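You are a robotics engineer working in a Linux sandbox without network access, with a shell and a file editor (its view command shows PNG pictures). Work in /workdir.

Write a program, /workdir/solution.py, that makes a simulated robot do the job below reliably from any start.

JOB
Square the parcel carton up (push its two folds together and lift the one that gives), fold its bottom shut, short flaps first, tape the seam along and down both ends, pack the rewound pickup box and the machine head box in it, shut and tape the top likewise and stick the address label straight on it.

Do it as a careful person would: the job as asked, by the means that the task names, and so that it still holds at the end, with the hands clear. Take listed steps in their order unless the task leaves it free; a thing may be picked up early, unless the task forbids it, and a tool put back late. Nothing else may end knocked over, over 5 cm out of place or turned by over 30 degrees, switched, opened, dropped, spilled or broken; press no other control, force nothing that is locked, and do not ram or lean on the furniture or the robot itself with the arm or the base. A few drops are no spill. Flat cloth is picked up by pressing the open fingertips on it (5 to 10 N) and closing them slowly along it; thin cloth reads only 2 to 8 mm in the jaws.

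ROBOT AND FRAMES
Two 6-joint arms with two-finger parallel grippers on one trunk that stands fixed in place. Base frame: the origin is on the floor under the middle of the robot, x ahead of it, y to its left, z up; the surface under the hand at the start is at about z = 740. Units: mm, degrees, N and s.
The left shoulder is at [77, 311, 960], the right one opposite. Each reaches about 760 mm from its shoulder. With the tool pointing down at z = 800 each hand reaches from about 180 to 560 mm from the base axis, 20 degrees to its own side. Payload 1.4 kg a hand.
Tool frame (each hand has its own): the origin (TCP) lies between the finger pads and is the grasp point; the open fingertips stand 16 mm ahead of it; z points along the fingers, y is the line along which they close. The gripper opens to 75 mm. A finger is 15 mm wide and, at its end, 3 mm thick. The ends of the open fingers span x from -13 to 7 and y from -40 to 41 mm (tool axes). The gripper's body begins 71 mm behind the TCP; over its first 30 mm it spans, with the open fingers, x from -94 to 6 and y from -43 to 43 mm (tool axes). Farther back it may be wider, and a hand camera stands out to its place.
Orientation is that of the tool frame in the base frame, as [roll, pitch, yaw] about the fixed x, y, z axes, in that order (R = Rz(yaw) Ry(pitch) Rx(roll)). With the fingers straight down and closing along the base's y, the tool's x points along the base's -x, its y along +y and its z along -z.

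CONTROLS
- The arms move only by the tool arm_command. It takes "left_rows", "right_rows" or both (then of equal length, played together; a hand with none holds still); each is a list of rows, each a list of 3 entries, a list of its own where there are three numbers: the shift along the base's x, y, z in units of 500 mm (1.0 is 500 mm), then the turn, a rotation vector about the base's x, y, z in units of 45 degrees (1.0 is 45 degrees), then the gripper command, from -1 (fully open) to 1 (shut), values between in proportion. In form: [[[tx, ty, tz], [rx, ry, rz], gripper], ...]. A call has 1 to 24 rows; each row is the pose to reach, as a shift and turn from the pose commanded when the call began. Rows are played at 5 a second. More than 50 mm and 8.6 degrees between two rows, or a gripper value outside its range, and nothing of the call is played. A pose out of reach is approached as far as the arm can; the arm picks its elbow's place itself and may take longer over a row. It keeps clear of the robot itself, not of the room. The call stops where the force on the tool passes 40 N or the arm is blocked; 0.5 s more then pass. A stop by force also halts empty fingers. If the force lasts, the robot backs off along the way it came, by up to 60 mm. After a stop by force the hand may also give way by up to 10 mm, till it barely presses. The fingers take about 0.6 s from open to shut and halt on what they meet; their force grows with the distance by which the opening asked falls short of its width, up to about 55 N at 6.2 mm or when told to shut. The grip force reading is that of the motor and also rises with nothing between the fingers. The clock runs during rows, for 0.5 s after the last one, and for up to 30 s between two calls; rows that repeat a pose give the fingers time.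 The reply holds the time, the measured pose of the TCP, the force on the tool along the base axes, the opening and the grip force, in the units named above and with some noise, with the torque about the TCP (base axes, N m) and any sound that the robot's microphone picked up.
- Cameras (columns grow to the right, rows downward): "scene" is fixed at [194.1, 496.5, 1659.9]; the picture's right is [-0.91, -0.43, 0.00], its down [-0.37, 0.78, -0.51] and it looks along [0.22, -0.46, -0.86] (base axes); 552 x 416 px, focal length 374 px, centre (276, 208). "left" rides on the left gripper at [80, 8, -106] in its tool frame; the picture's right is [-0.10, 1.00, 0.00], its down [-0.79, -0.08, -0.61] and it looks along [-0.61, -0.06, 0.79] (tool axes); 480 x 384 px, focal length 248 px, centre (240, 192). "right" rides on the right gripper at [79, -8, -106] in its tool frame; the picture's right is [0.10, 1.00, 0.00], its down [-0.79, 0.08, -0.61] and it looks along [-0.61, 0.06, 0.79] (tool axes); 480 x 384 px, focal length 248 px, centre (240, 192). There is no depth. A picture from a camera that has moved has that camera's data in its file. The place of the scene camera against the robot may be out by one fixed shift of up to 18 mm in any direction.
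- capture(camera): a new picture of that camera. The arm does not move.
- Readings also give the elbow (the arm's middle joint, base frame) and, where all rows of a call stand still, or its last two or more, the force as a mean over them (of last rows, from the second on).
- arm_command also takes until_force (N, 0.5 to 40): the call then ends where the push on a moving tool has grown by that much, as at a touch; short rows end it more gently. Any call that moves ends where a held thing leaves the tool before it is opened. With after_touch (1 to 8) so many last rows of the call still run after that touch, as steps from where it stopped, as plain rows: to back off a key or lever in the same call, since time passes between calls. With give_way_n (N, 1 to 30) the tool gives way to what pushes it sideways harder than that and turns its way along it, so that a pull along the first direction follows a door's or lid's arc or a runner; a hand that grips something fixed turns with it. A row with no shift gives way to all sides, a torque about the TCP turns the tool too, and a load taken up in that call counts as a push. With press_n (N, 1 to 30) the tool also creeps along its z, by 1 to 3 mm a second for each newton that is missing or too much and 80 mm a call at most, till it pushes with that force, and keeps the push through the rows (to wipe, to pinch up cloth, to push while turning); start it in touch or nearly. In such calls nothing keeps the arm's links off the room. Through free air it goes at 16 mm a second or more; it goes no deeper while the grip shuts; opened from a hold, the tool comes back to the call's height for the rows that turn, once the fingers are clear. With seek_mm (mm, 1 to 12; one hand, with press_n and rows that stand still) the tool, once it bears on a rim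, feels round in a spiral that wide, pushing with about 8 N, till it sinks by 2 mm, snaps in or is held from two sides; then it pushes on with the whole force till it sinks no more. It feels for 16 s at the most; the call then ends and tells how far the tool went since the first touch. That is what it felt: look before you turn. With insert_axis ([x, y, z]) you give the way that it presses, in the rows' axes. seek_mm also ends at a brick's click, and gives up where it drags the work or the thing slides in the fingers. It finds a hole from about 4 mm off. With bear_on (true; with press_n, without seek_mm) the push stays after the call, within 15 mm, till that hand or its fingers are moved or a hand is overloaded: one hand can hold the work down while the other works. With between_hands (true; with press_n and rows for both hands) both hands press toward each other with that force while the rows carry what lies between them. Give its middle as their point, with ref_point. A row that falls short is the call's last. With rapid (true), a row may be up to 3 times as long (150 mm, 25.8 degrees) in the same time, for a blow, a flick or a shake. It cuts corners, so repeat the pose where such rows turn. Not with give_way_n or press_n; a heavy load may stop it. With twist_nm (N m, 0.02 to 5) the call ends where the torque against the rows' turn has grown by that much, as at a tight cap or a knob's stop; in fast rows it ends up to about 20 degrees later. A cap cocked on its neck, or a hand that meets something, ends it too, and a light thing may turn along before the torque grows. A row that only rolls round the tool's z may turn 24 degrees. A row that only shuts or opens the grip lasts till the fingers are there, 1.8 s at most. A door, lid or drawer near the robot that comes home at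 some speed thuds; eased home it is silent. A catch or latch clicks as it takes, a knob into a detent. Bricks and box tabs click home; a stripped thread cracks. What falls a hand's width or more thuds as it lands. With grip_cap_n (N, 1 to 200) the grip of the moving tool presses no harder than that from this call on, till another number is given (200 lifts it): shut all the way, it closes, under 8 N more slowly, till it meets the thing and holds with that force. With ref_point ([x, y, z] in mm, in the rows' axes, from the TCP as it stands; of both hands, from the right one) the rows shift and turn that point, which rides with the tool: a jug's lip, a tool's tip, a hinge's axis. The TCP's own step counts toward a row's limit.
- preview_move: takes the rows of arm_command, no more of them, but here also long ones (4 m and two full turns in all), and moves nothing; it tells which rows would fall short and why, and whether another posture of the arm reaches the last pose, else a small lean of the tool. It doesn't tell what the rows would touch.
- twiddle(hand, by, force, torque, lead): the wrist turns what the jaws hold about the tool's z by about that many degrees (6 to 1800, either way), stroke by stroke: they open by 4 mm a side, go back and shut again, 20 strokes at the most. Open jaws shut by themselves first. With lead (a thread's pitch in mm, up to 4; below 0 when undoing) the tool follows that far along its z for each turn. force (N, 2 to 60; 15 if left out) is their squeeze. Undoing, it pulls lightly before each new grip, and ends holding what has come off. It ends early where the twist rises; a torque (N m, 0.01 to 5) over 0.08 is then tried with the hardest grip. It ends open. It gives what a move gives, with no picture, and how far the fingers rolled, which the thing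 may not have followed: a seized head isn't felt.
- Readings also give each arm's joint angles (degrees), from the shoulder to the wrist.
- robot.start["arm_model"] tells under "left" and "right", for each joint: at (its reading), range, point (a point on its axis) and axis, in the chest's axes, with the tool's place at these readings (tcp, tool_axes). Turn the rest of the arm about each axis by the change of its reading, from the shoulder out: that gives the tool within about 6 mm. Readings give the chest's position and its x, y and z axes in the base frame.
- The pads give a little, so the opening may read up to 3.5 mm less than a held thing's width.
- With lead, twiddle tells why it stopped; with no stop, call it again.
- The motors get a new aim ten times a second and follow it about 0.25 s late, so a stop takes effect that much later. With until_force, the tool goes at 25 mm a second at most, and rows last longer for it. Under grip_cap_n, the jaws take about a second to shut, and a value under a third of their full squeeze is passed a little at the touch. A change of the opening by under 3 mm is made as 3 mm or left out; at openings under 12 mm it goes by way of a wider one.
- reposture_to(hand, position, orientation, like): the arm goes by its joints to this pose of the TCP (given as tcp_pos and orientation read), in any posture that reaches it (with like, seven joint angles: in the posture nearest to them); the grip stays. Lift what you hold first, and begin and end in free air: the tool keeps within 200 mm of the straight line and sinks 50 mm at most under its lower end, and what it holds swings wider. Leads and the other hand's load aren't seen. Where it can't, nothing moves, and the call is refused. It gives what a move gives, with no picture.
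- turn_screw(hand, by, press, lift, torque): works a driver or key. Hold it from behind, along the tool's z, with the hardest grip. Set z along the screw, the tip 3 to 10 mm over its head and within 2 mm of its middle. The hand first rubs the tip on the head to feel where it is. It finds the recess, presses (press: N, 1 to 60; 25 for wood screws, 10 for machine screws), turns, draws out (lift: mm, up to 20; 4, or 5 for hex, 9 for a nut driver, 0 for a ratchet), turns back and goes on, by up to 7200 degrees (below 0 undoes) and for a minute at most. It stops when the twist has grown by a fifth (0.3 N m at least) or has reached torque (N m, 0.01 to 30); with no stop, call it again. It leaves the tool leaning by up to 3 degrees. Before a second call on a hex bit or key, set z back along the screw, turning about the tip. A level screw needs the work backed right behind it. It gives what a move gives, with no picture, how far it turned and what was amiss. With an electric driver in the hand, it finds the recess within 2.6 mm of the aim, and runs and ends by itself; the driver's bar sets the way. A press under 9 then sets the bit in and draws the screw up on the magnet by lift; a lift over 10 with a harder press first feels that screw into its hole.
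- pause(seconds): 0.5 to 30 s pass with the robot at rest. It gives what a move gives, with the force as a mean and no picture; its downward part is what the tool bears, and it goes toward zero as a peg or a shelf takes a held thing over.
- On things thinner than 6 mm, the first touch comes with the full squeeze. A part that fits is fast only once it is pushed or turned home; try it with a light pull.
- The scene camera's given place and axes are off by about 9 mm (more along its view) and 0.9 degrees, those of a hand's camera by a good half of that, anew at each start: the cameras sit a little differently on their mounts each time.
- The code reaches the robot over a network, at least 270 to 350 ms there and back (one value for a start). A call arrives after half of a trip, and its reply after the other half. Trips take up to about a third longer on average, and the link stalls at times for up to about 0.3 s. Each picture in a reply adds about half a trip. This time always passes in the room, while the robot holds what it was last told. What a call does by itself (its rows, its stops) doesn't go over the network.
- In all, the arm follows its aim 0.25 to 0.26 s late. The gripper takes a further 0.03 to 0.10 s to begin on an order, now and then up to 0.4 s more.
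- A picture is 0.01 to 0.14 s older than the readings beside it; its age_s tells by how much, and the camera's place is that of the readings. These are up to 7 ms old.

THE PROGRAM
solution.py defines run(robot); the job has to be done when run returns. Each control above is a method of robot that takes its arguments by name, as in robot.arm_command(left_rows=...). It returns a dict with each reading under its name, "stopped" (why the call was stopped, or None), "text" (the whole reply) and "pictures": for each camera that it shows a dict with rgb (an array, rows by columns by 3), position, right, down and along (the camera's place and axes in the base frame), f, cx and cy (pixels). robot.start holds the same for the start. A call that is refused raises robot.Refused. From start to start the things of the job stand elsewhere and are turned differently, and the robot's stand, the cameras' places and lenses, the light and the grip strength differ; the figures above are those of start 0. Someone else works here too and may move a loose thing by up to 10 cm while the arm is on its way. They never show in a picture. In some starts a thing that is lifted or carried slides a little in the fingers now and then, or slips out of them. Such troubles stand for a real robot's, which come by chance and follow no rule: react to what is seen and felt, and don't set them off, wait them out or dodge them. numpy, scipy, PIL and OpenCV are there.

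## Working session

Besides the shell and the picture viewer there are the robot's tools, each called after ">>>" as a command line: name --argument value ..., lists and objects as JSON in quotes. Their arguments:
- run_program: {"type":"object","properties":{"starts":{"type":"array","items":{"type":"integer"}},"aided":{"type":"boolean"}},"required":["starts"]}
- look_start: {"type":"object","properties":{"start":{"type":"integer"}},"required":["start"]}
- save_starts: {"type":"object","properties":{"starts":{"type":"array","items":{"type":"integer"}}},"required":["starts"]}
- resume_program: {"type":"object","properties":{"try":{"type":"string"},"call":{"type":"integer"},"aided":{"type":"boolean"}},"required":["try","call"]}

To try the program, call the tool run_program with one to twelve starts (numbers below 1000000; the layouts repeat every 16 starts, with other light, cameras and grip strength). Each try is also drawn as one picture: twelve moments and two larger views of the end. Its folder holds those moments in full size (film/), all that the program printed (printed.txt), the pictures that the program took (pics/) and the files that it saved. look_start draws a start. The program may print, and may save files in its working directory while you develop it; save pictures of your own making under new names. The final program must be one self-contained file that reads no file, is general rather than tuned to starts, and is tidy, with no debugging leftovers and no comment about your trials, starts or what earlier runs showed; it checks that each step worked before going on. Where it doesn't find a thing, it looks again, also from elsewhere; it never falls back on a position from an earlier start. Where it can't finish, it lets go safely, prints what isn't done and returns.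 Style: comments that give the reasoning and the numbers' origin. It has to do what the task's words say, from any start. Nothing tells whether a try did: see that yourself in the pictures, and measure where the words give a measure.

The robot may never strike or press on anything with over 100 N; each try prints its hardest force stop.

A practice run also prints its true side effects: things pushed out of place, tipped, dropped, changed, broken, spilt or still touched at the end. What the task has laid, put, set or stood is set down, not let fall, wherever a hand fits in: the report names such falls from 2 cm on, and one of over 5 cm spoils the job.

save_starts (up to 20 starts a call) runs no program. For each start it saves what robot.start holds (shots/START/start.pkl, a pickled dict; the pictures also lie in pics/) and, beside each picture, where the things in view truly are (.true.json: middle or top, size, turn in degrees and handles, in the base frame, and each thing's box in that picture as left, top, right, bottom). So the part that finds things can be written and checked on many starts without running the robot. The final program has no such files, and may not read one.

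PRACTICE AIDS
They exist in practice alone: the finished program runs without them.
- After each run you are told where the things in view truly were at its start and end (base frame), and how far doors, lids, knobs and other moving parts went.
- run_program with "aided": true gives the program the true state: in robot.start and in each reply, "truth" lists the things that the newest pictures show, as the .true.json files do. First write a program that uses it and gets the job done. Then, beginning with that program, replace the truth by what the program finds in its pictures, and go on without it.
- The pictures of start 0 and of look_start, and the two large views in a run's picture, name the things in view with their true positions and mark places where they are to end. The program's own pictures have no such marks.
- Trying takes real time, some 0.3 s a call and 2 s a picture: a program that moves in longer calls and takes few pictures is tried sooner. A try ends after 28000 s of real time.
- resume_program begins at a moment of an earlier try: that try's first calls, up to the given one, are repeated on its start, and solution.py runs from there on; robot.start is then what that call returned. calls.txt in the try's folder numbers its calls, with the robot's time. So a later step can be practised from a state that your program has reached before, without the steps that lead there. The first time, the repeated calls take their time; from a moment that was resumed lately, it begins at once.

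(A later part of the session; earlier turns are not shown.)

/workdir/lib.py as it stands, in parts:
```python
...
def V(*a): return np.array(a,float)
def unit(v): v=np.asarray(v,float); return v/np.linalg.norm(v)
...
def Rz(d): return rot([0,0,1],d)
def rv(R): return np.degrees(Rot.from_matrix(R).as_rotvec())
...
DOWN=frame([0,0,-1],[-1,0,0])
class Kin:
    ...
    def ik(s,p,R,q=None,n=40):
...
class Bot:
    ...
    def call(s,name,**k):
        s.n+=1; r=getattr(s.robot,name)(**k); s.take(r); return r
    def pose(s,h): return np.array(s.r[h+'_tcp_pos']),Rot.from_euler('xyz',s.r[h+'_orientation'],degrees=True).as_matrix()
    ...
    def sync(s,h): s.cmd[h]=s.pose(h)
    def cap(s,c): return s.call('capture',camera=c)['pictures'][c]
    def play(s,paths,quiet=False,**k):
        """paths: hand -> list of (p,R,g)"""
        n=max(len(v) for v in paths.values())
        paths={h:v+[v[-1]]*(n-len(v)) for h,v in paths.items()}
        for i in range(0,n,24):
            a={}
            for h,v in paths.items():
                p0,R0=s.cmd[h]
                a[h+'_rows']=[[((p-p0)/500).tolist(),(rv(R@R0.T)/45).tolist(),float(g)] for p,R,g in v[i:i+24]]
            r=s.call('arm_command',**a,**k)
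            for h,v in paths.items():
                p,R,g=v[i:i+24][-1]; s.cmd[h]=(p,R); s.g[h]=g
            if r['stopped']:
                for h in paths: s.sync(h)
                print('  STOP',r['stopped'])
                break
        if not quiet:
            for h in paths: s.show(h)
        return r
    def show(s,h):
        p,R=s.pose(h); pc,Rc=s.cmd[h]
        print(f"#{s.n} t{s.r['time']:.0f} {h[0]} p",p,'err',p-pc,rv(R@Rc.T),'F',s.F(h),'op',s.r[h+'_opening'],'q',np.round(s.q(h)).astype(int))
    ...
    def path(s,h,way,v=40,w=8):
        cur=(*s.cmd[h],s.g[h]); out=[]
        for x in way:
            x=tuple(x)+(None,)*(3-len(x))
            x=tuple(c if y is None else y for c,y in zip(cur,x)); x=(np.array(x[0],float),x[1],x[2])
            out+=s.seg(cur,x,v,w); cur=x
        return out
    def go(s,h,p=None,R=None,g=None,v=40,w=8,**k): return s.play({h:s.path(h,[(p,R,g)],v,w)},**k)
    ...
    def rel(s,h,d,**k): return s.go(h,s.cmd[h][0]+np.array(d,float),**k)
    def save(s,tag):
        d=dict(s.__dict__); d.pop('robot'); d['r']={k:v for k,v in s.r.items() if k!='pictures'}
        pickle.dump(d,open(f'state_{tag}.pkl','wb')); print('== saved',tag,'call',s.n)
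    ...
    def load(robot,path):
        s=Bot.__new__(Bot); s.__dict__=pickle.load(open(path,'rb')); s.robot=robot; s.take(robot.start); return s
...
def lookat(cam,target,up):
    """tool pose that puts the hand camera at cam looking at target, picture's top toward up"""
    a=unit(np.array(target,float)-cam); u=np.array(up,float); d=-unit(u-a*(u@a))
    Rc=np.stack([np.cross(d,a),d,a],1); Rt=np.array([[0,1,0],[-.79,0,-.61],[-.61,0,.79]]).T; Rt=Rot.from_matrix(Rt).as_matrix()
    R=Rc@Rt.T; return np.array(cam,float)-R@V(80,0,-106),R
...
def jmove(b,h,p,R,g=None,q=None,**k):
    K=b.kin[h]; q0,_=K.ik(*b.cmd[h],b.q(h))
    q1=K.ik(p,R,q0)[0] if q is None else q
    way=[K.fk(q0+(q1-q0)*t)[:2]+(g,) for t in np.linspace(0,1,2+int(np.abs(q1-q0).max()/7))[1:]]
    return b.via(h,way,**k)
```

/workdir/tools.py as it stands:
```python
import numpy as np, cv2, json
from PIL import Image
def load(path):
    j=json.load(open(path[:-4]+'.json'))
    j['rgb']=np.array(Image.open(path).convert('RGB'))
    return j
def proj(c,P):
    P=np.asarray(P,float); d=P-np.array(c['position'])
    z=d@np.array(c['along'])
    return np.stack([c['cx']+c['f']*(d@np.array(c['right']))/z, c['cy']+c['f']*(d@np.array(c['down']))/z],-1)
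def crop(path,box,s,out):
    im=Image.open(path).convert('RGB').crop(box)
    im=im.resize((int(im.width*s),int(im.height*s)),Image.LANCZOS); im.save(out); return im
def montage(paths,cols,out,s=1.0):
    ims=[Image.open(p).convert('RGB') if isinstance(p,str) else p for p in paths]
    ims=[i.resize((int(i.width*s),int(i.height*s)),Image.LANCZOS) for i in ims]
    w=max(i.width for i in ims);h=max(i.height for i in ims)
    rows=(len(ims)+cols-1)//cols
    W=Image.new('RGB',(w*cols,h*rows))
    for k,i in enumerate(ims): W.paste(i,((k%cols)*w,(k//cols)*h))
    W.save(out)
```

View /workdir/v/a.png

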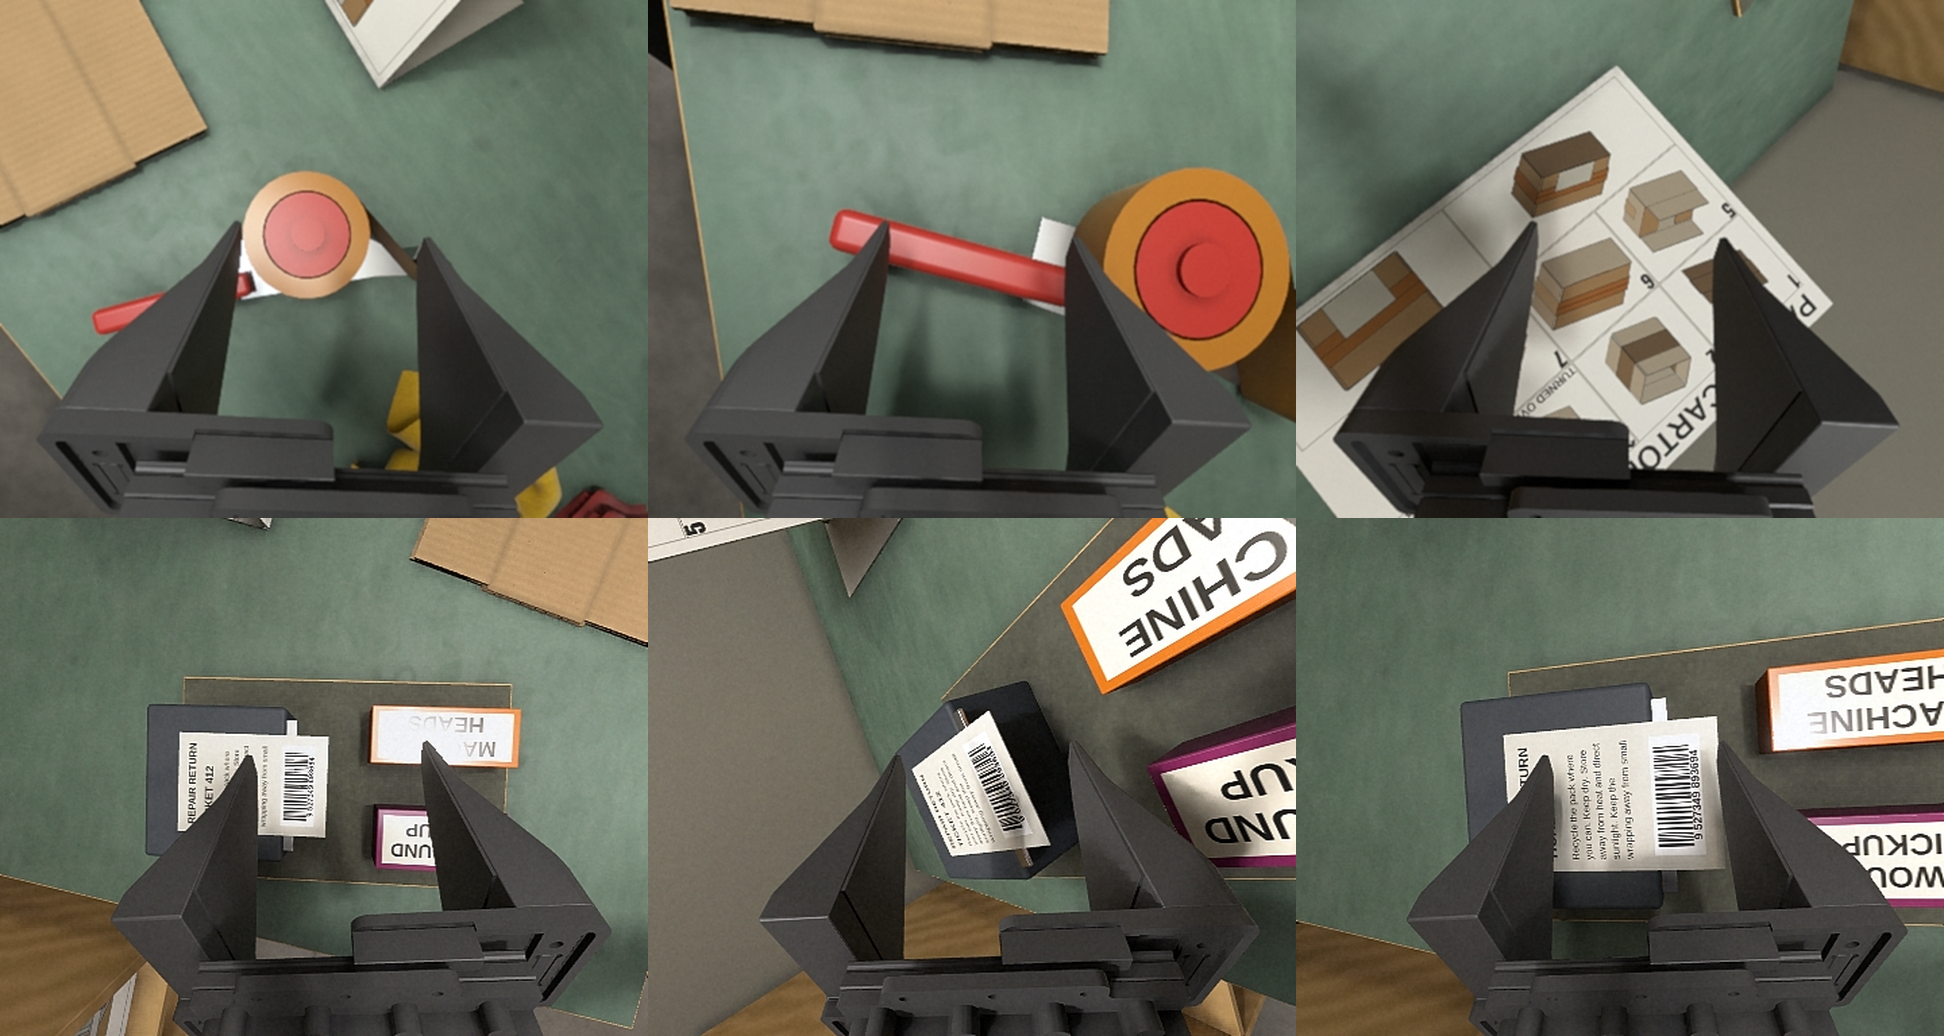

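```bash
cd /workdir; cat >> lib.py <<'E'
def aim(b,h,cam,target,above=15):
    """like best_look but the target sits 'above' degrees over the picture's middle"""
    out=[]; cam=np.array(cam,float)
    a=unit(np.array(target,float)-cam); e1=unit(np.cross(a,[.1,.2,1])); e2=np.cross(a,e1)
    for t in range(0,360,15):
        up=e1*np.cos(np.radians(t))+e2*np.sin(np.radians(t))
        p,R=lookat(cam,cam+a-up*np.tan(np.radians(above)),up)
        q,m=b.kin[h].ik(p,R,b.q(h))
        low=min(p[2]-16,(p+R@V(-94,43,-71))[2],(p+R@V(-94,-43,-71))[2])
        if m>2: out.append((min(m,10)+min(low-800,60)*.3-.02*np.abs(q-b.q(h)).sum(),p,R,q,low))
    return max(out,key=lambda x:x[0]) if out else None
E
cat > solution.py <<'E'
import sys; sys.path.insert(0,'/workdir')
from lib import *
def run(robot):
    b=Bot(robot)
    P=V(400,-120,980)
    b.go('right',P,DOWN)
    x=aim(b,'left',V(444,130,1040),V(444,-120,1040),18); jmove(b,'left',x[1],x[2],q=x[3],g=1); b.cap('left')
    b.go('right',P+V(44,-44,0),Rz(90)@DOWN); b.cap('left')
    b.go('right',g=1); b.rel('right',[0,0,0]); b.cap('left')
    b.go('right',P+V(44,44,0),Rz(-90)@DOWN,g=-1); b.cap('left')
    # the gun
    g=b.truth['red tape gun']; H=np.array(g['handles'][0]); yaw=g['yaw']
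    R=Rz(yaw)@DOWN
    b.go('right',H+V(0,0,120),R); b.cap('right')
    a=Rz(yaw)@V(1,0,0)
    H=H+a*15
    b.go('right',H+V(0,0,40),R); b.cap('right')
    b.go('right',H+V(0,0,-5),v=15); b.cap('right')
    b.go('right',g=1); b.rel('right',[0,0,0]); b.save('grip')
    b.rel('right',[0,0,150],v=20); b.cap('right'); print(b.truth['red tape gun'])
    b.call('pause',seconds=1); b.show('right'); print(b.r['right_torque'],b.r['right_gripper_force'])
    b.go('right',V(330,-250,1000),Rz(60)@DOWN); b.cap('left'); print(b.truth['red tape gun']); b.cap('scene')
E
```

```text
(no output)
```

>>> run_program --starts '[3]' --aided true

```text
start 3: the program ran to its end; ended at 35 s after 24 calls; force stops 0; side effects: tape gun is still touched; picture: runs/004_start3/film.png
truly, at the start (base frame, mm): parcel carton middle [375.0, -42.0, 742.0], turned -99.0 degrees; rewound pickup box middle [441.0, 300.0, 772.0], turned 10.0 degrees; parcel carton inside top [331.0, -35.0, 818.0], turned -99.0 degrees; machine head box middle [458.0, 211.0, 769.0], turned 10.0 degrees; address label middle [602.0, 283.0, 827.0], turned -80.0 degrees; parcel carton front bottom flap middle [288.0, -28.0, 742.0], turned to 0.0 degrees (shut 90.0, open 0.0); parcel carton left bottom flap middle [297.0, 6.0, 748.0], turned to 0.0 degrees (shut 90.0, open 0.0); parcel carton left wall middle [381.0, -7.0, 748.0], turned to 2.0 degrees (shut 90.0, open 0.0); parcel carton back bottom flap middle [264.0, -176.0, 751.0], turned to 0.0 degrees (shut 90.0, open 0.0); parcel carton back wall middle [352.0, -190.0, 751.0], turned to 178.0 degrees (shut 90.0, open 0.0); parcel carton front top flap middle [463.0, -56.0, 742.0], turned to 0.0 degrees (shut 90.0, open 0.0);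 parcel carton left top flap middle [465.0, -20.0, 748.0], turned to 0.0 degrees (shut 90.0, open 0.0); parcel carton back top flap middle [439.0, -204.0, 751.0], turned to 0.0 degrees (shut 90.0, open 0.0); olive work board middle [536.0, 271.0, 746.0], turned -80.0 degrees; label feeder middle [628.0, 288.0, 789.0], turned -80.0 degrees; red tape gun middle [434.0, -450.0, 769.0], turned -22.0 degrees
truly, at the end (base frame, mm): rewound pickup box middle [441.0, 300.0, 772.0], turned 10.0 degrees; parcel carton inside top [331.0, -35.0, 818.0], turned -99.0 degrees; machine head box middle [458.0, 211.0, 769.0], turned 10.0 degrees; address label middle [602.0, 283.0, 827.0], turned -80.0 degrees; red tape gun middle [331.0, -154.0, 988.0], turned 59.0 degrees; parcel carton right bottom flap middle [262.0, -211.0, 744.0], turned to -0.0 degrees (shut 90.0, open 0.0); parcel carton back bottom flap middle [264.0, -176.0, 751.0], turned to 0.0 degrees (shut 90.0, open 0.0); parcel carton right wall middle [346.0, -225.0, 744.0], turned to 2.0 degrees (shut 90.0, open 0.0); parcel carton back wall middle [352.0, -190.0, 751.0], turned to 178.0 degrees (shut 90.0, open 0.0); parcel carton back top flap middle [439.0, -204.0, 751.0], turned to 0.0 degrees (shut 90.0, open 0.0); parcel carton left top flap middle [465.0, -20.0, 748.0], turned to 0.0 degrees (shut 90.0, open 0.0); parcel carton left wall middle [381.0, -7.0, 748.0], turned to 2.0 degrees (shut 90.0, open 0.0); parcel carton front top flap middle [463.0, -56.0, 742.0], turned to 0.0 degrees (shut 90.0, open 0.0); parcel carton front bottom flap middle [288.0, -28.0, 742.0], turned to 0.0 degrees (shut 90.0, open 0.0); parcel carton left bottom flap middle [297.0, 6.0, 748.0], turned to 0.0 degrees (shut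 90.0, open 0.0); carton leaflet middle [738.0, -174.0, 873.0], turned -94.0 degrees
truly, parts that move: parcel carton front bottom flap turns from 90 (shut) to 0 (open) degrees: 0 at the start, 0 to 0 on the way, 0 at the end; parcel carton left bottom flap turns from 90 (shut) to 0 (open) degrees: 0 at the start, 0 to 0 on the way, 0 at the end; parcel carton left wall turns from 90 (shut) to 0 (open) degrees: 2 at the start, 2 to 2 on the way, 2 at the end; parcel carton back bottom flap turns from 90 (shut) to 0 (open) degrees: 0 at the start, 0 to 0 on the way, 0 at the end; parcel carton back wall turns from 90 (shut) to 0 (open) degrees: 178 at the start, 178 to 178 on the way, 178 at the end; parcel carton front top flap turns from 90 (shut) to 0 (open) degrees: 0 at the start, 0 to 0 on the way, 0 at the end; parcel carton left top flap turns from 90 (shut) to 0 (open) degrees: 0 at the start, 0 to 0 on the way, 0 at the end; parcel carton back top flap turns from 90 (shut) to 0 (open) degrees: 0 at the start, 0 to 0 on the way, 0 at the end
#1 t1 r p [ 398.8 -119.5  978.7] err [-1.2  0.5 -1.3] [-0.2 -0.3  0.1] F [-6.3 -2.2 -3.3] op 75.0 q [25 36 58 86 90 25]
#2 t6 l p [ 437.2    5.6 1080.3] err [-0.4  2.3  1.2] [0.  0.2 0.5] F [3.1 0.  1.3] op 0.0 q [ 23  13  89  26  33 -43]
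#4 t8 r p [ 409.8 -133.2  979. ] err [-34.2  30.8  -1. ] [  0.2  -0.4 -63.9] F [-6.7 -3.5 -3.6] op 75.0 q [26 38 54 88 90  0]
#6 t10 r p [ 410.5 -134.2  979.5] err [-33.5  29.8  -0.5] [  0.1  -0.2 -64.1] F [-2.7 -1.4 -1.5] op 0.0 q [25 38 53 88 90  0]
#7 t11 r p [ 410.5 -133.8  979.6] err [-33.5  30.2  -0.4] [  0.2  -0.3 -64. ] F [-1.5 -1.1 -1.1] op 0.0 q [26 38 53 88 90  0]
#9 t16 r p [412.3 -79.1 975.6] err [-31.7  -3.1  -4.4] [-0.6  0.3 -0.9] F [2.1 0.  1.1] op 74.8 q [ 27  28  70  82  90 118]
#11 t19 r p [ 308.4 -434.3  888. ] err [-32.6  -3.3  -1. ] [-0.4 -0.  -0.9] F [1.  0.1 1.7] op 74.8 q [-27  15 109  56  90  -4]
#13 t21 r p [ 321.3 -438.8  810. ] err [-33.6  -2.2   1. ] [-0.3 -0.2 -0.7] F [-2.6  1.2  2.1] op 74.8 q [-27  26 114  40  90  -4]
#15 t23 r p [ 322.5 -440.   762.4] err [-32.4  -3.4  -1.6] [-0.3 -0.1 -0.7] F [-0.3 -0.2  1.5] op 74.8 q [-27  33 116  31  90  -4]
#17 t25 r p [ 323.7 -438.1  761.7] err [-31.2  -1.5  -2.3] [-0.1 -0.4 -0.7] F [ 0.9 -0.1  0.4] op 21.8 q [-27  33 116  30  90  -4]
#18 t26 r p [ 323.7 -438.1  761.7] err [-31.2  -1.5  -2.3] [-0.1 -0.4 -0.7] F [0.6 0.2 0.2] op 21.8 q [-27  33 116  30  90  -4]
== saved grip call 18
#19 t28 r p [ 310.5 -430.8  901.3] err [-44.4   5.8 -12.7] [ 1.8  3.5 -0.9] F [-0.4  0.3 -7.1] op 21.8 q [-27  18 103  63  90  -4]
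{'name': 'red tape gun', 'centre': [415.0, -459.0, 898.0], 'size': [307.0, 125.0, 58.0], 'yaw': -23.0, 'tilt': 5, 'foot_top_z': [854.0, 942.0], 'handles': [[323.0, -439.0, 906.0]]}
#21 t31 r p [ 310.1 -430.7  901.2] err [-44.8   5.9 -12.8] [ 1.8  3.7 -0.9] F [ 0.3  0.2 -4.8] op 21.8 q [-27  18 103  63  90  -4]
[0.17, 0.51, -0.02] 57.3
#22 t34 r p [ 291.5 -257.1  988.5] err [-38.5  -7.1 -11.5] [-2.   2.2 -1. ] F [ 1.1 -0.5 -4.3] op 21.8 q [ 18   1 102  80  91 -41]
{'name': 'red tape gun', 'centre': [331.0, -154.0, 988.0], 'size': [307.0, 125.0, 58.0], 'yaw': 59.0, 'tilt': 4, 'foot_top_z': [948.0, 1028.0], 'handles': [[297.0, -243.0, 994.0]]}
```

```bash
cd /workdir; cat >> tools.py <<'E'
import glob,sys
def pics(run,skip=3):
    return sorted(glob.glob(f'/workdir/runs/{run:03d}_*/pics/*.png'))[skip:]
def sheet(run,sel=None,cols=3,s=1.0,skip=3,out='v/a.png'):
    from PIL import ImageDraw
    f=pics(run,skip)
    if sel is not None: f=[f[i] for i in sel] if not isinstance(sel,slice) else f[sel]
    ims=[]
    for p in f:
        im=Image.open(p).convert('RGB'); ImageDraw.Draw(im).text((3,3),p.split('/')[-1][:-4],fill=(255,255,0)); ims.append(im)
    montage(ims,cols,out,s); print(len(pics(run,skip)),'pics')
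E
python3 -c "
from tools import *
sheet(4,[0,1,2,3,6,7,8,9],cols=4)
"
```

```text
10 pics
```

View /workdir/v/a.png

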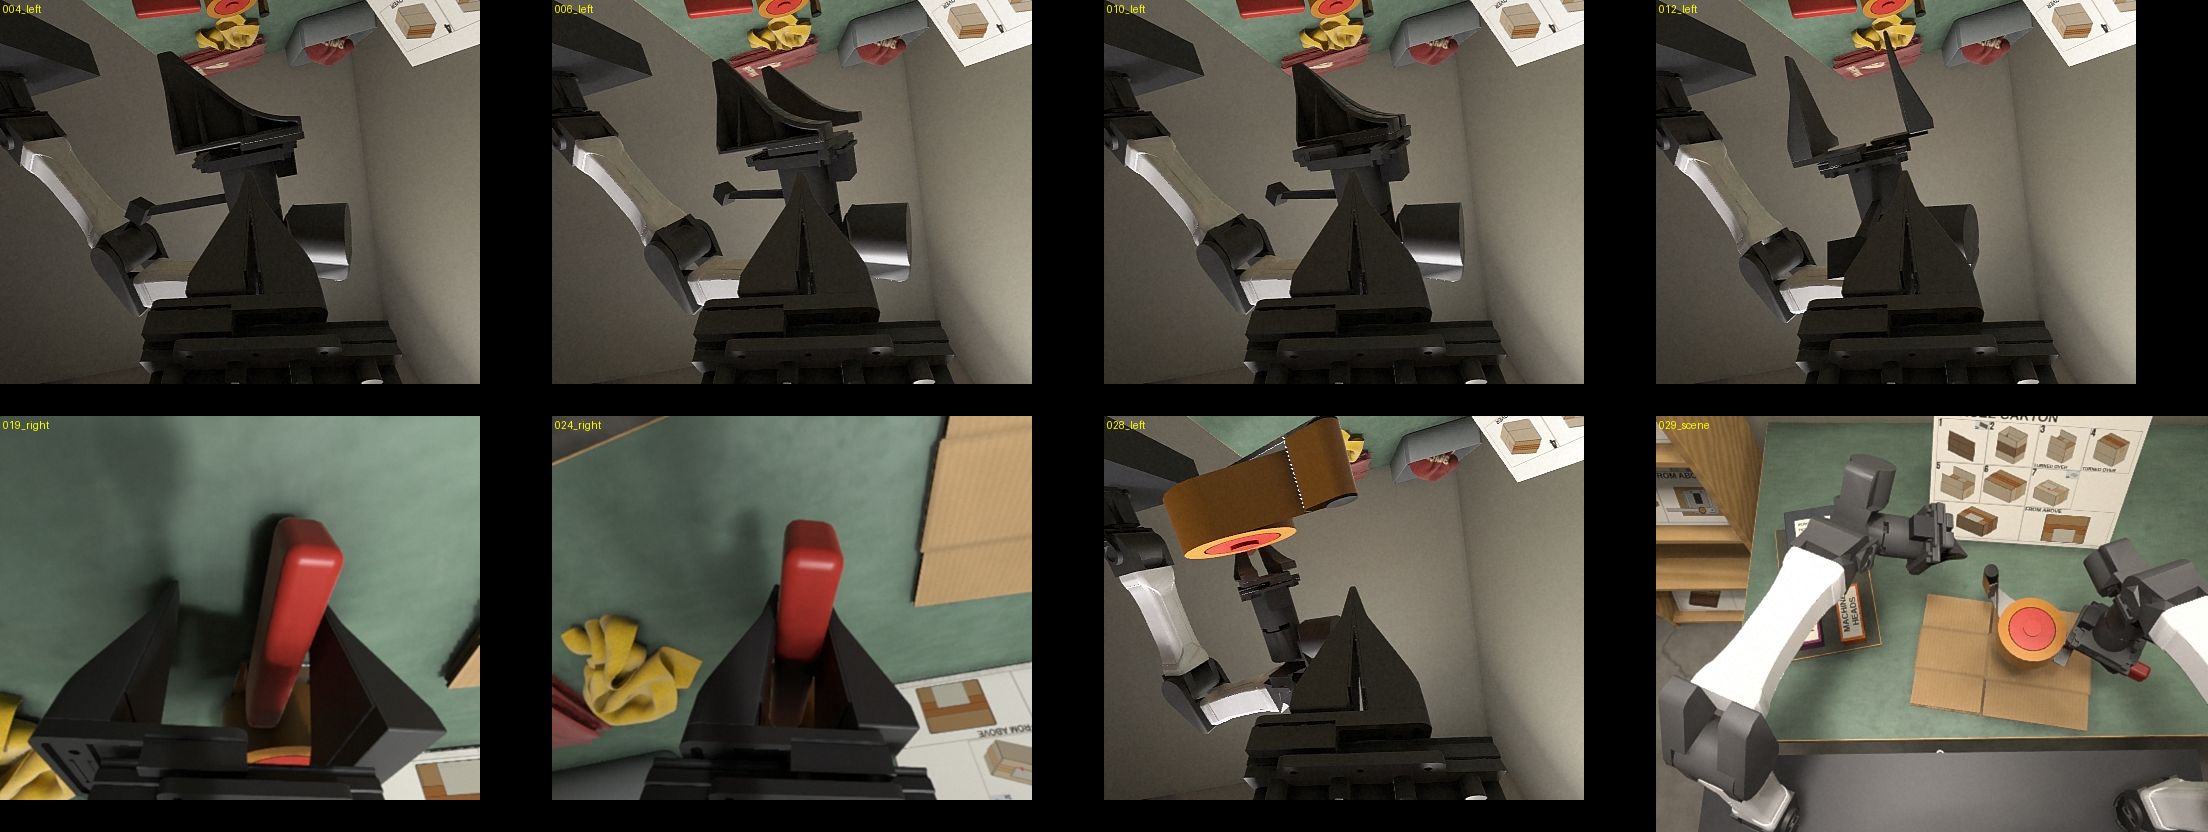

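```bash
cd /workdir; python3 - <<'E'
import re
s=open('lib.py').read()
s=s.replace("""            if r['stopped']:
                for h in paths: s.sync(h)""","""            for h in paths:
                p,R=s.pose(h)
                if not r['stopped'] and (np.linalg.norm(p-s.cmd[h][0])>35 or np.linalg.norm(rv(R@s.cmd[h][1].T))>12 or 'short' in r['text'] or 'reach' in r['text']):
                    print('  FAR',h,p-s.cmd[h][0],[l for l in r['text'].split('\\n') if not l.startswith(('left_','right_','chest','time'))]); s.sync(h)
            if r['stopped']:
                for h in paths: s.sync(h)""")
s=s.replace("""        for i in range(0,n,24):
            a={}""","""        for h,v in paths.items():
            q=s.q(h); bad=[]
            for i,(p,R,g) in enumerate(v):
                q,m=s.kin[h].ik(p,R,q)
                if m<0: bad.append((i,np.round(q).astype(int).tolist(),round(m)))
            if bad: print('  UNREACHABLE',h,len(bad),'of',n,bad[0],bad[-1])
        for i in range(0,n,24):
            a={}""")
open('lib.py','w').write(s)
E
cat > solution.py <<'E'
import sys; sys.path.insert(0,'/workdir')
from lib import *
def run(robot):
    b=Bot.load(robot,'/workdir/runs/004_start3/state_grip.pkl'); b.n=24
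    b.sync('right'); b.sync('left'); b.g['left']=1
    def nose():
        g=b.truth['red tape gun']; return np.array(g['centre'])+Rz(g['yaw'])@V(135,-45,0),g
    x=aim(b,'left',V(400,200,1150),V(400,-100,950),15); jmove(b,'left',x[1],x[2],q=x[3])
    b.go('right',V(300,-230,900),Rz(70)@DOWN); b.cap('scene')
    N,g=nose(); print(g)
    for d in [V(0,5,260),V(-100,110,70),V(20,130,60),V(90,110,70),V(-20,40,140)]:
        x=aim(b,'left',N+d,N-V(0,20,0),22)
        if x is None: print('none',d); continue
        p,R=x[1],x[2]; print(d,'tip',p+R@V(0,0,16)-N)
        jmove(b,'left',x[1],x[2],q=x[3]); b.cap('left'); print(b.truth['red tape gun'])
E
```

```text
(no output)
```

>>> resume_program --try "004_start3" --call 24 --aided true

```text
start 3: the program ran to its end; ended at 55 s after 11 calls; force stops 0; side effects: tape gun is still touched; picture: runs/005_start3/film.png
truly, at the start (base frame, mm): parcel carton middle [375.0, -42.0, 742.0], turned -99.0 degrees; rewound pickup box middle [441.0, 300.0, 772.0], turned 10.0 degrees; parcel carton inside top [331.0, -35.0, 818.0], turned -99.0 degrees; machine head box middle [458.0, 211.0, 769.0], turned 10.0 degrees; address label middle [602.0, 283.0, 827.0], turned -80.0 degrees; parcel carton front bottom flap middle [288.0, -28.0, 742.0], turned to 0.0 degrees (shut 90.0, open 0.0); parcel carton left bottom flap middle [297.0, 6.0, 748.0], turned to 0.0 degrees (shut 90.0, open 0.0); parcel carton left wall middle [381.0, -7.0, 748.0], turned to 2.0 degrees (shut 90.0, open 0.0); parcel carton back bottom flap middle [264.0, -176.0, 751.0], turned to 0.0 degrees (shut 90.0, open 0.0); parcel carton back wall middle [352.0, -190.0, 751.0], turned to 178.0 degrees (shut 90.0, open 0.0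); parcel carton front top flap middle [463.0, -56.0, 742.0], turned to 0.0 degrees (shut 90.0, open 0.0); parcel carton left top flap middle [465.0, -20.0, 748.0], turned to 0.0 degrees (shut 90.0, open 0.0); parcel carton back top flap middle [439.0, -204.0, 751.0], turned to 0.0 degrees (shut 90.0, open 0.0); olive work board middle [536.0, 271.0, 746.0], turned -80.0 degrees; label feeder middle [628.0, 288.0, 789.0], turned -80.0 degrees; red tape gun middle [434.0, -450.0, 769.0], turned -22.0 degrees
truly, at the end (base frame, mm): rewound pickup box middle [441.0, 300.0, 772.0], turned 10.0 degrees; parcel carton inside top [331.0, -35.0, 818.0], turned -99.0 degrees; machine head box middle [458.0, 211.0, 769.0], turned 10.0 degrees; address label middle [602.0, 283.0, 827.0], turned -80.0 degrees; red tape gun middle [314.0, -123.0, 904.0], turned 70.0 degrees; parcel carton right bottom flap middle [262.0, -211.0, 744.0], turned to -0.0 degrees (shut 90.0, open 0.0); parcel carton back bottom flap middle [264.0, -176.0, 751.0], turned to 0.0 degrees (shut 90.0, open 0.0); parcel carton right wall middle [346.0, -225.0, 744.0], turned to 2.0 degrees (shut 90.0, open 0.0); parcel carton back wall middle [352.0, -190.0, 751.0], turned to 178.0 degrees (shut 90.0, open 0.0); parcel carton left wall middle [381.0, -7.0, 748.0], turned to 2.0 degrees (shut 90.0, open 0.0); parcel carton left top flap middle [465.0, -20.0, 748.0], turned to 0.0 degrees (shut 90.0, open 0.0); parcel carton front top flap middle [463.0, -56.0, 742.0], turned to 0.0 degrees (shut 90.0, open 0.0); parcel carton right top flap middle [430.0, -238.0, 744.0], turned to -0.0 degrees (shut 90.0, open 0.0); parcel carton back top flap middle [439.0, -204.0, 751.0], turned to 0.0 degrees (shut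 90.0, open 0.0); parcel carton left bottom flap middle [297.0, 6.0, 748.0], turned to 0.0 degrees (shut 90.0, open 0.0); parcel carton front bottom flap middle [288.0, -28.0, 742.0], turned to 0.0 degrees (shut 90.0, open 0.0)
truly, parts that move: parcel carton front bottom flap turns from 90 (shut) to 0 (open) degrees: 0 at the start, 0 to 0 on the way, 0 at the end; parcel carton left bottom flap turns from 90 (shut) to 0 (open) degrees: 0 at the start, 0 to 0 on the way, 0 at the end; parcel carton left wall turns from 90 (shut) to 0 (open) degrees: 2 at the start, 2 to 2 on the way, 2 at the end; parcel carton back bottom flap turns from 90 (shut) to 0 (open) degrees: 0 at the start, 0 to 0 on the way, 0 at the end; parcel carton back wall turns from 90 (shut) to 0 (open) degrees: 178 at the start, 178 to 178 on the way, 178 at the end; parcel carton front top flap turns from 90 (shut) to 0 (open) degrees: 0 at the start, 0 to 0 on the way, 0 at the end; parcel carton left top flap turns from 90 (shut) to 0 (open) degrees: 0 at the start, 0 to 0 on the way, 0 at the end; parcel carton back top flap turns from 90 (shut) to 0 (open) degrees: 0 at the start, 0 to 0 on the way, 0 at the end
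#25 t38 l p [ 381.2   74.8 1097. ] err [ 1.1 -3.6 -3.5] [ 0.   0.9 -0.6] F [ 1.2 -1.  -0.3] op 0.0 q [ 31   1  84  62  66 -82]
#26 t39 r p [ 296.  -231.6  905.8] err [-4.  -1.6  5.8] [-0.4 -0.1  0.1] F [-0.5  0.6 -2.5] op 21.8 q [ 24   3 119  58  90 -46]
{'name': 'red tape gun', 'centre': [315.0, -122.0, 910.0], 'size': [307.0, 125.0, 58.0], 'yaw': 70.0, 'tilt': 2, 'foot_top_z': [875.0, 945.0], 'handles': [[299.0, -216.0, 913.0]]}
none [  0.   5. 260.]
[-100.  110.   70.] tip [-4.   1.2 54.9]
#28 t43 l p [392.7  -1.9 976.6] err [ 0.1 -3.1  1.8] [-0.2 -0.5 -0.8] F [-0.2  1.4  1.8] op 0.0 q [ 36   7 111  12  73   1]
{'name': 'red tape gun', 'centre': [315.0, -122.0, 910.0], 'size': [307.0, 125.0, 58.0], 'yaw': 70.0, 'tilt': 2, 'foot_top_z': [874.0, 945.0], 'handles': [[299.0, -216.0, 913.0]]}
[ 20. 130.  60.] tip [-26.9  -6.7  40.1]
#30 t47 l p [377.7  -6.5 958.8] err [ 2.1 -2.6 -0. ] [ 0.1 -0.2 -0.4] F [-2.3  0.1 -0.4] op 0.0 q [ 34   6 119  11  49 -81]
{'name': 'red tape gun', 'centre': [315.0, -122.0, 910.0], 'size': [307.0, 125.0, 58.0], 'yaw': 70.0, 'tilt': 2, 'foot_top_z': [874.0, 945.0], 'handles': [[299.0, -216.0, 913.0]]}
[ 90. 110.  70.] tip [-2.8 -1.2 52.2]
#32 t51 l p [406.2  -2.  971.9] err [-0.4 -1.3 -0.3] [-0.  -0.3 -0.5] F [-1.8  0.7 -0.7] op 0.0 q [  28   38   62   81   39 -112]
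{'name': 'red tape gun', 'centre': [315.0, -122.0, 909.0], 'size': [307.0, 125.0, 58.0], 'yaw': 70.0, 'tilt': 2, 'foot_top_z': [874.0, 945.0], 'handles': [[299.0, -216.0, 913.0]]}
[-20.  40. 140.] tip [-22.1 -51.3  26.2]
  FAR left [ 6.5 15.4 -9.2] ['left hand out of reach, approached as far as the arm can: row 8 (row 8: the arm would meet the other arm; short by 8.0 mm and 5.0 degrees)', "left joints allow a turn about the tool's z of: [40.0, -190.0]"]
#34 t54 l p [383.9 -44.  942.3] err [0. 0. 0.] [0. 0. 0.] F [-0.3  0.   0.3] op 0.0 q [ 50  39  61  69  85 -70]
{'name': 'red tape gun', 'centre': [314.0, -123.0, 904.0], 'size': [307.0, 125.0, 58.0], 'yaw': 70.0, 'tilt': 5, 'foot_top_z': [859.0, 948.0], 'handles': [[298.0, -217.0, 913.0]]}
```

```bash
cd /workdir; python3 -c "
from tools import *
print(pics(5,0))
sheet(5,slice(-4,None),cols=2,s=1.7,skip=0)
"
```

```text
['/workdir/runs/005_start3/pics/030_scene.png', '/workdir/runs/005_start3/pics/033_scene.png', '/workdir/runs/005_start3/pics/035_left.png', '/workdir/runs/005_start3/pics/038_left.png', '/workdir/runs/005_start3/pics/040_left.png', '/workdir/runs/005_start3/pics/043_left.png']
6 pics
```

View /workdir/v/a.png

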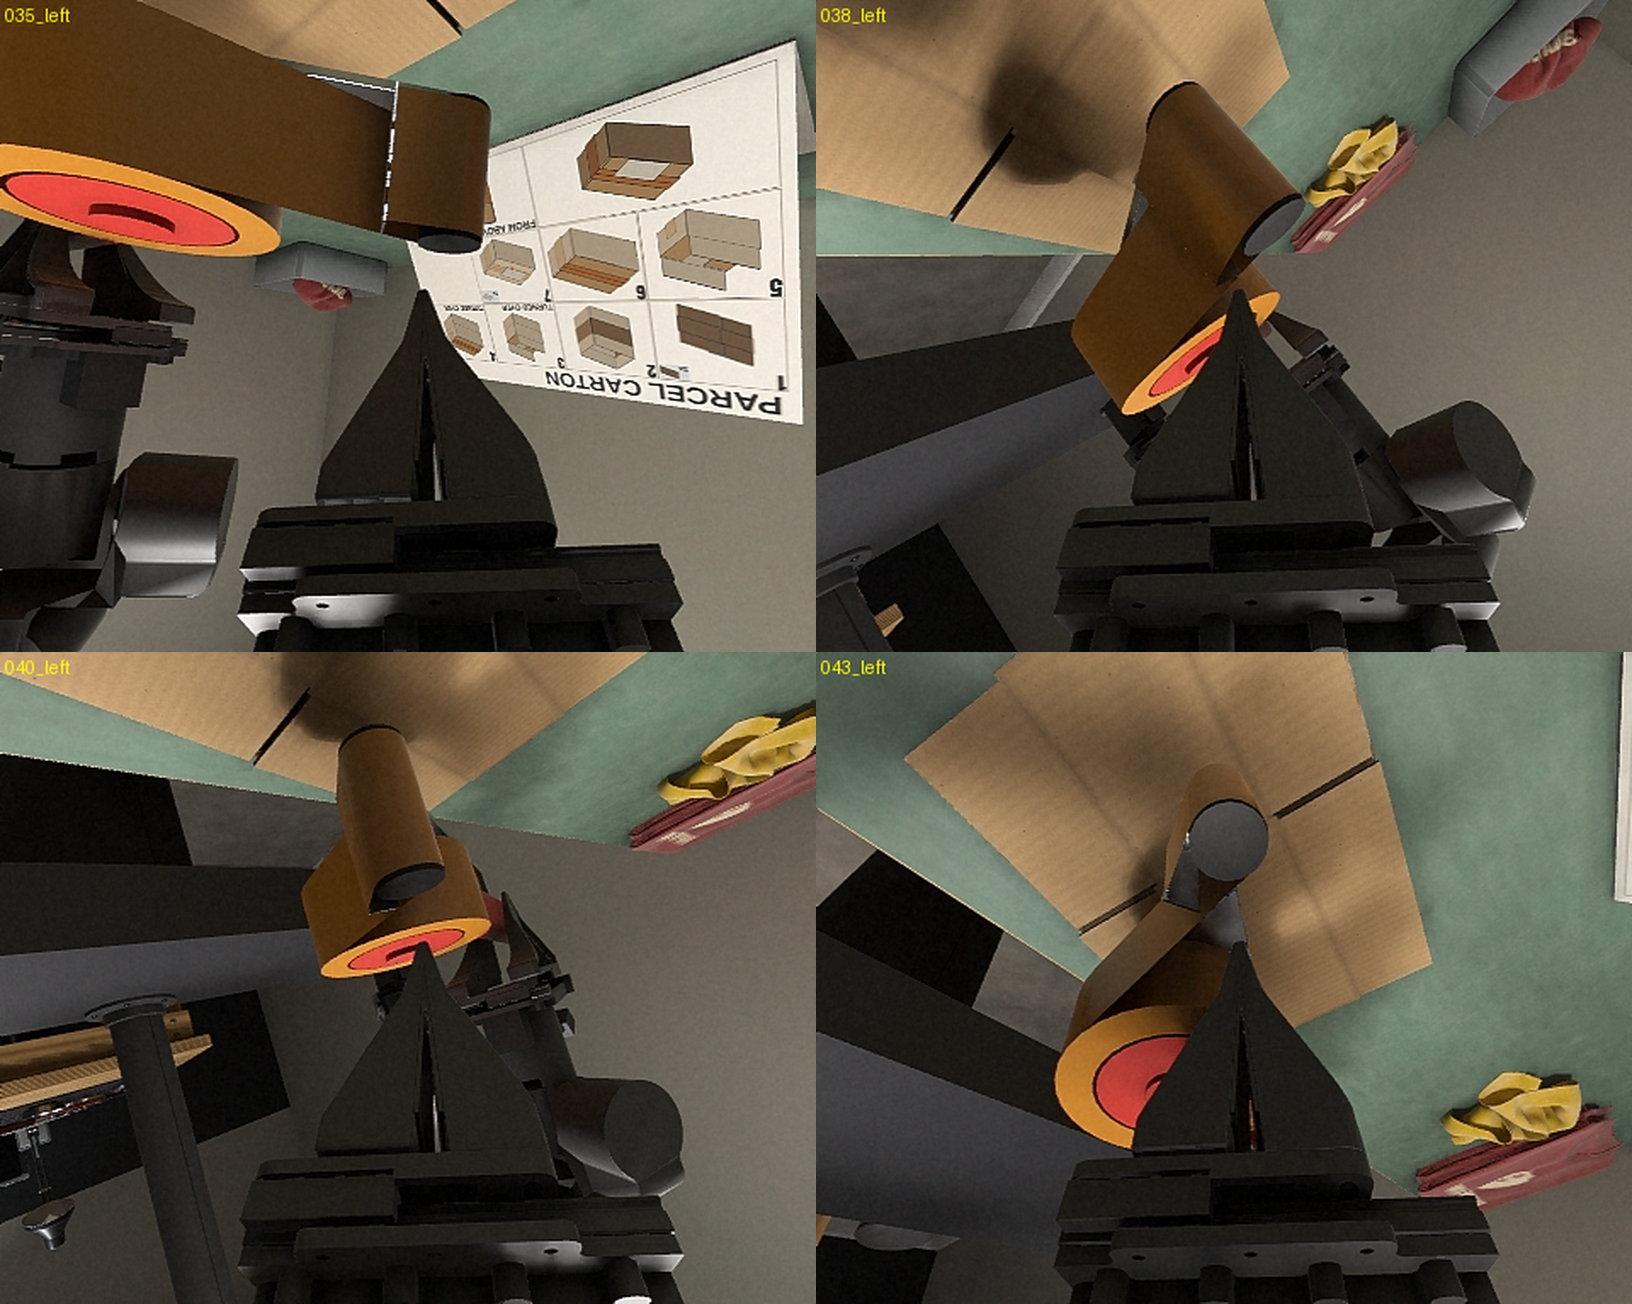

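```bash
cd /workdir; cat >> tools.py <<'E'
def rect(c,o,ex,ey,xr,yr,s=3,grid=20):
    """rectified view of the plane o+x*ex+y*ey (y up)"""
    xs=np.arange(xr[0],xr[1],1/s); ys=np.arange(yr[1],yr[0],-1/s)
    P=np.array(o,float)+xs[None,:,None]*np.array(ex,float)+ys[:,None,None]*np.array(ey,float)
    uv=proj(c,P).astype(np.float32)
    im=cv2.remap(np.ascontiguousarray(c['rgb']),uv[...,0]-.5,uv[...,1]-.5,cv2.INTER_CUBIC)
    if grid:
        o2=im.copy()
        for x in range(int(np.ceil(xr[0]/grid))*grid,int(xr[1]),grid):
            k=int((x-xr[0])*s); cv2.line(o2,(k,0),(k,im.shape[0]),(0,255,255),1)
        for y in range(int(np.ceil(yr[0]/grid))*grid,int(yr[1]),grid):
            k=int((yr[1]-y)*s); cv2.line(o2,(0,k),(im.shape[1],k),(0,255,255),1)
        im=cv2.addWeighted(im,.7,o2,.3,0)
        for x in range(int(np.ceil(xr[0]/grid))*grid,int(xr[1]),grid): cv2.putText(im,str(x),(int((x-xr[0])*s)+2,12),0,.4,(255,255,0))
        for y in range(int(np.ceil(yr[0]/grid))*grid,int(yr[1]),grid): cv2.putText(im,str(y),(2,int((yr[1]-y)*s)-2),0,.4,(255,255,0))
    return Image.fromarray(im)
E
python3 -c "
from tools import *
from lib import *
ims=[]
def one(f,c,yaw,z,xr=(-170,170),yr=(-80,80),s=3):
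    R=Rz(yaw); return rect(load(f),[c[0],c[1],z],R[:,0],R[:,1],xr,yr,s)
ims.append(one('runs/003_start3/pics/003_right.png',(434,-450),-22,795))
ims.append(one('shots/12/pics/000_scene.png',(428,-630),0,795))
ims.append(one('shots/4/pics/000_scene.png',(441,-420),-7,795))
ims.append(one('runs/005_start3/pics/043_left.png',(314,-123),70,921,(60,190),(-80,-20),7.5))
montage(ims,2,'v/a.png')
"
```

```text
(no output)
```

View /workdir/v/a.png

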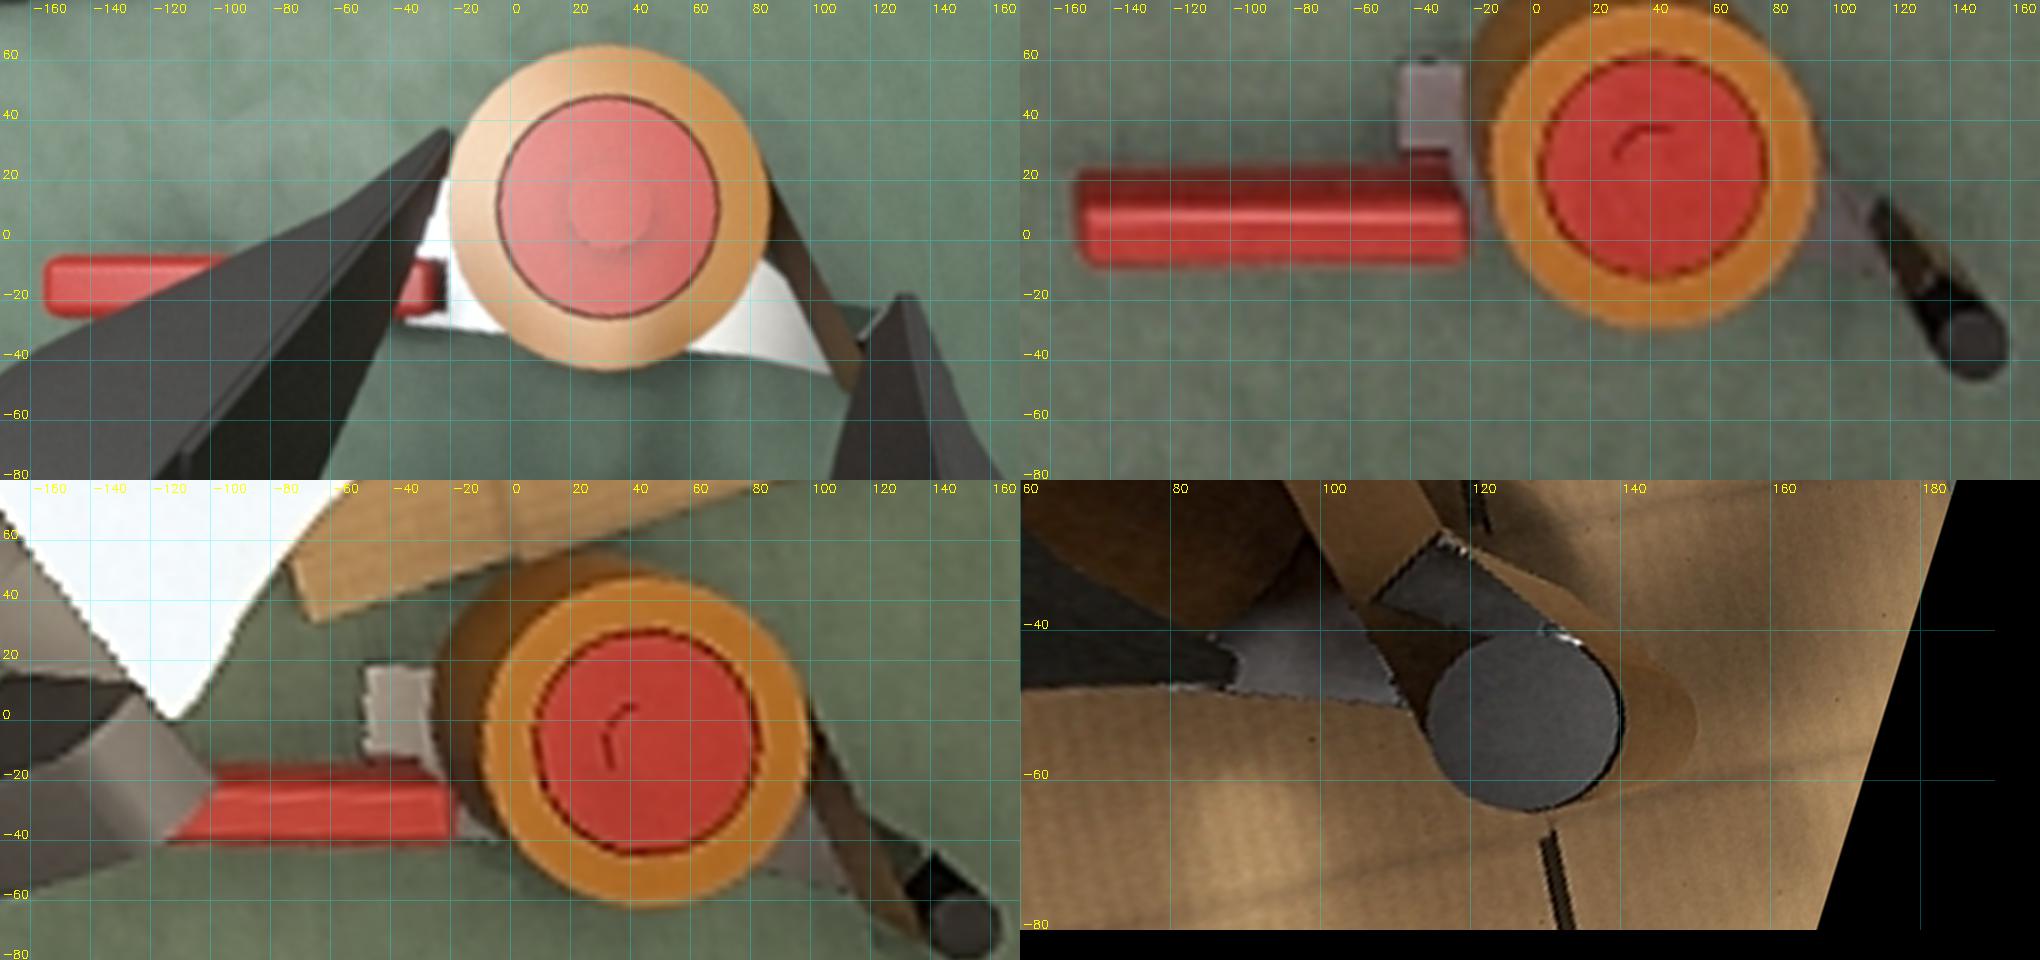

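```bash
cd /workdir
python3 -c "
from tools import *
from lib import *
ims=[]
for i in range(16):
    im=rect(load(f'shots/{i}/pics/000_scene.png'),[0,0,745],[0,-1,0],[1,0,0],(-500,750),(150,900),0.42,100)
    ims.append(im)
montage(ims,4,'v/a.png')
"
```

```text
(no output)
```

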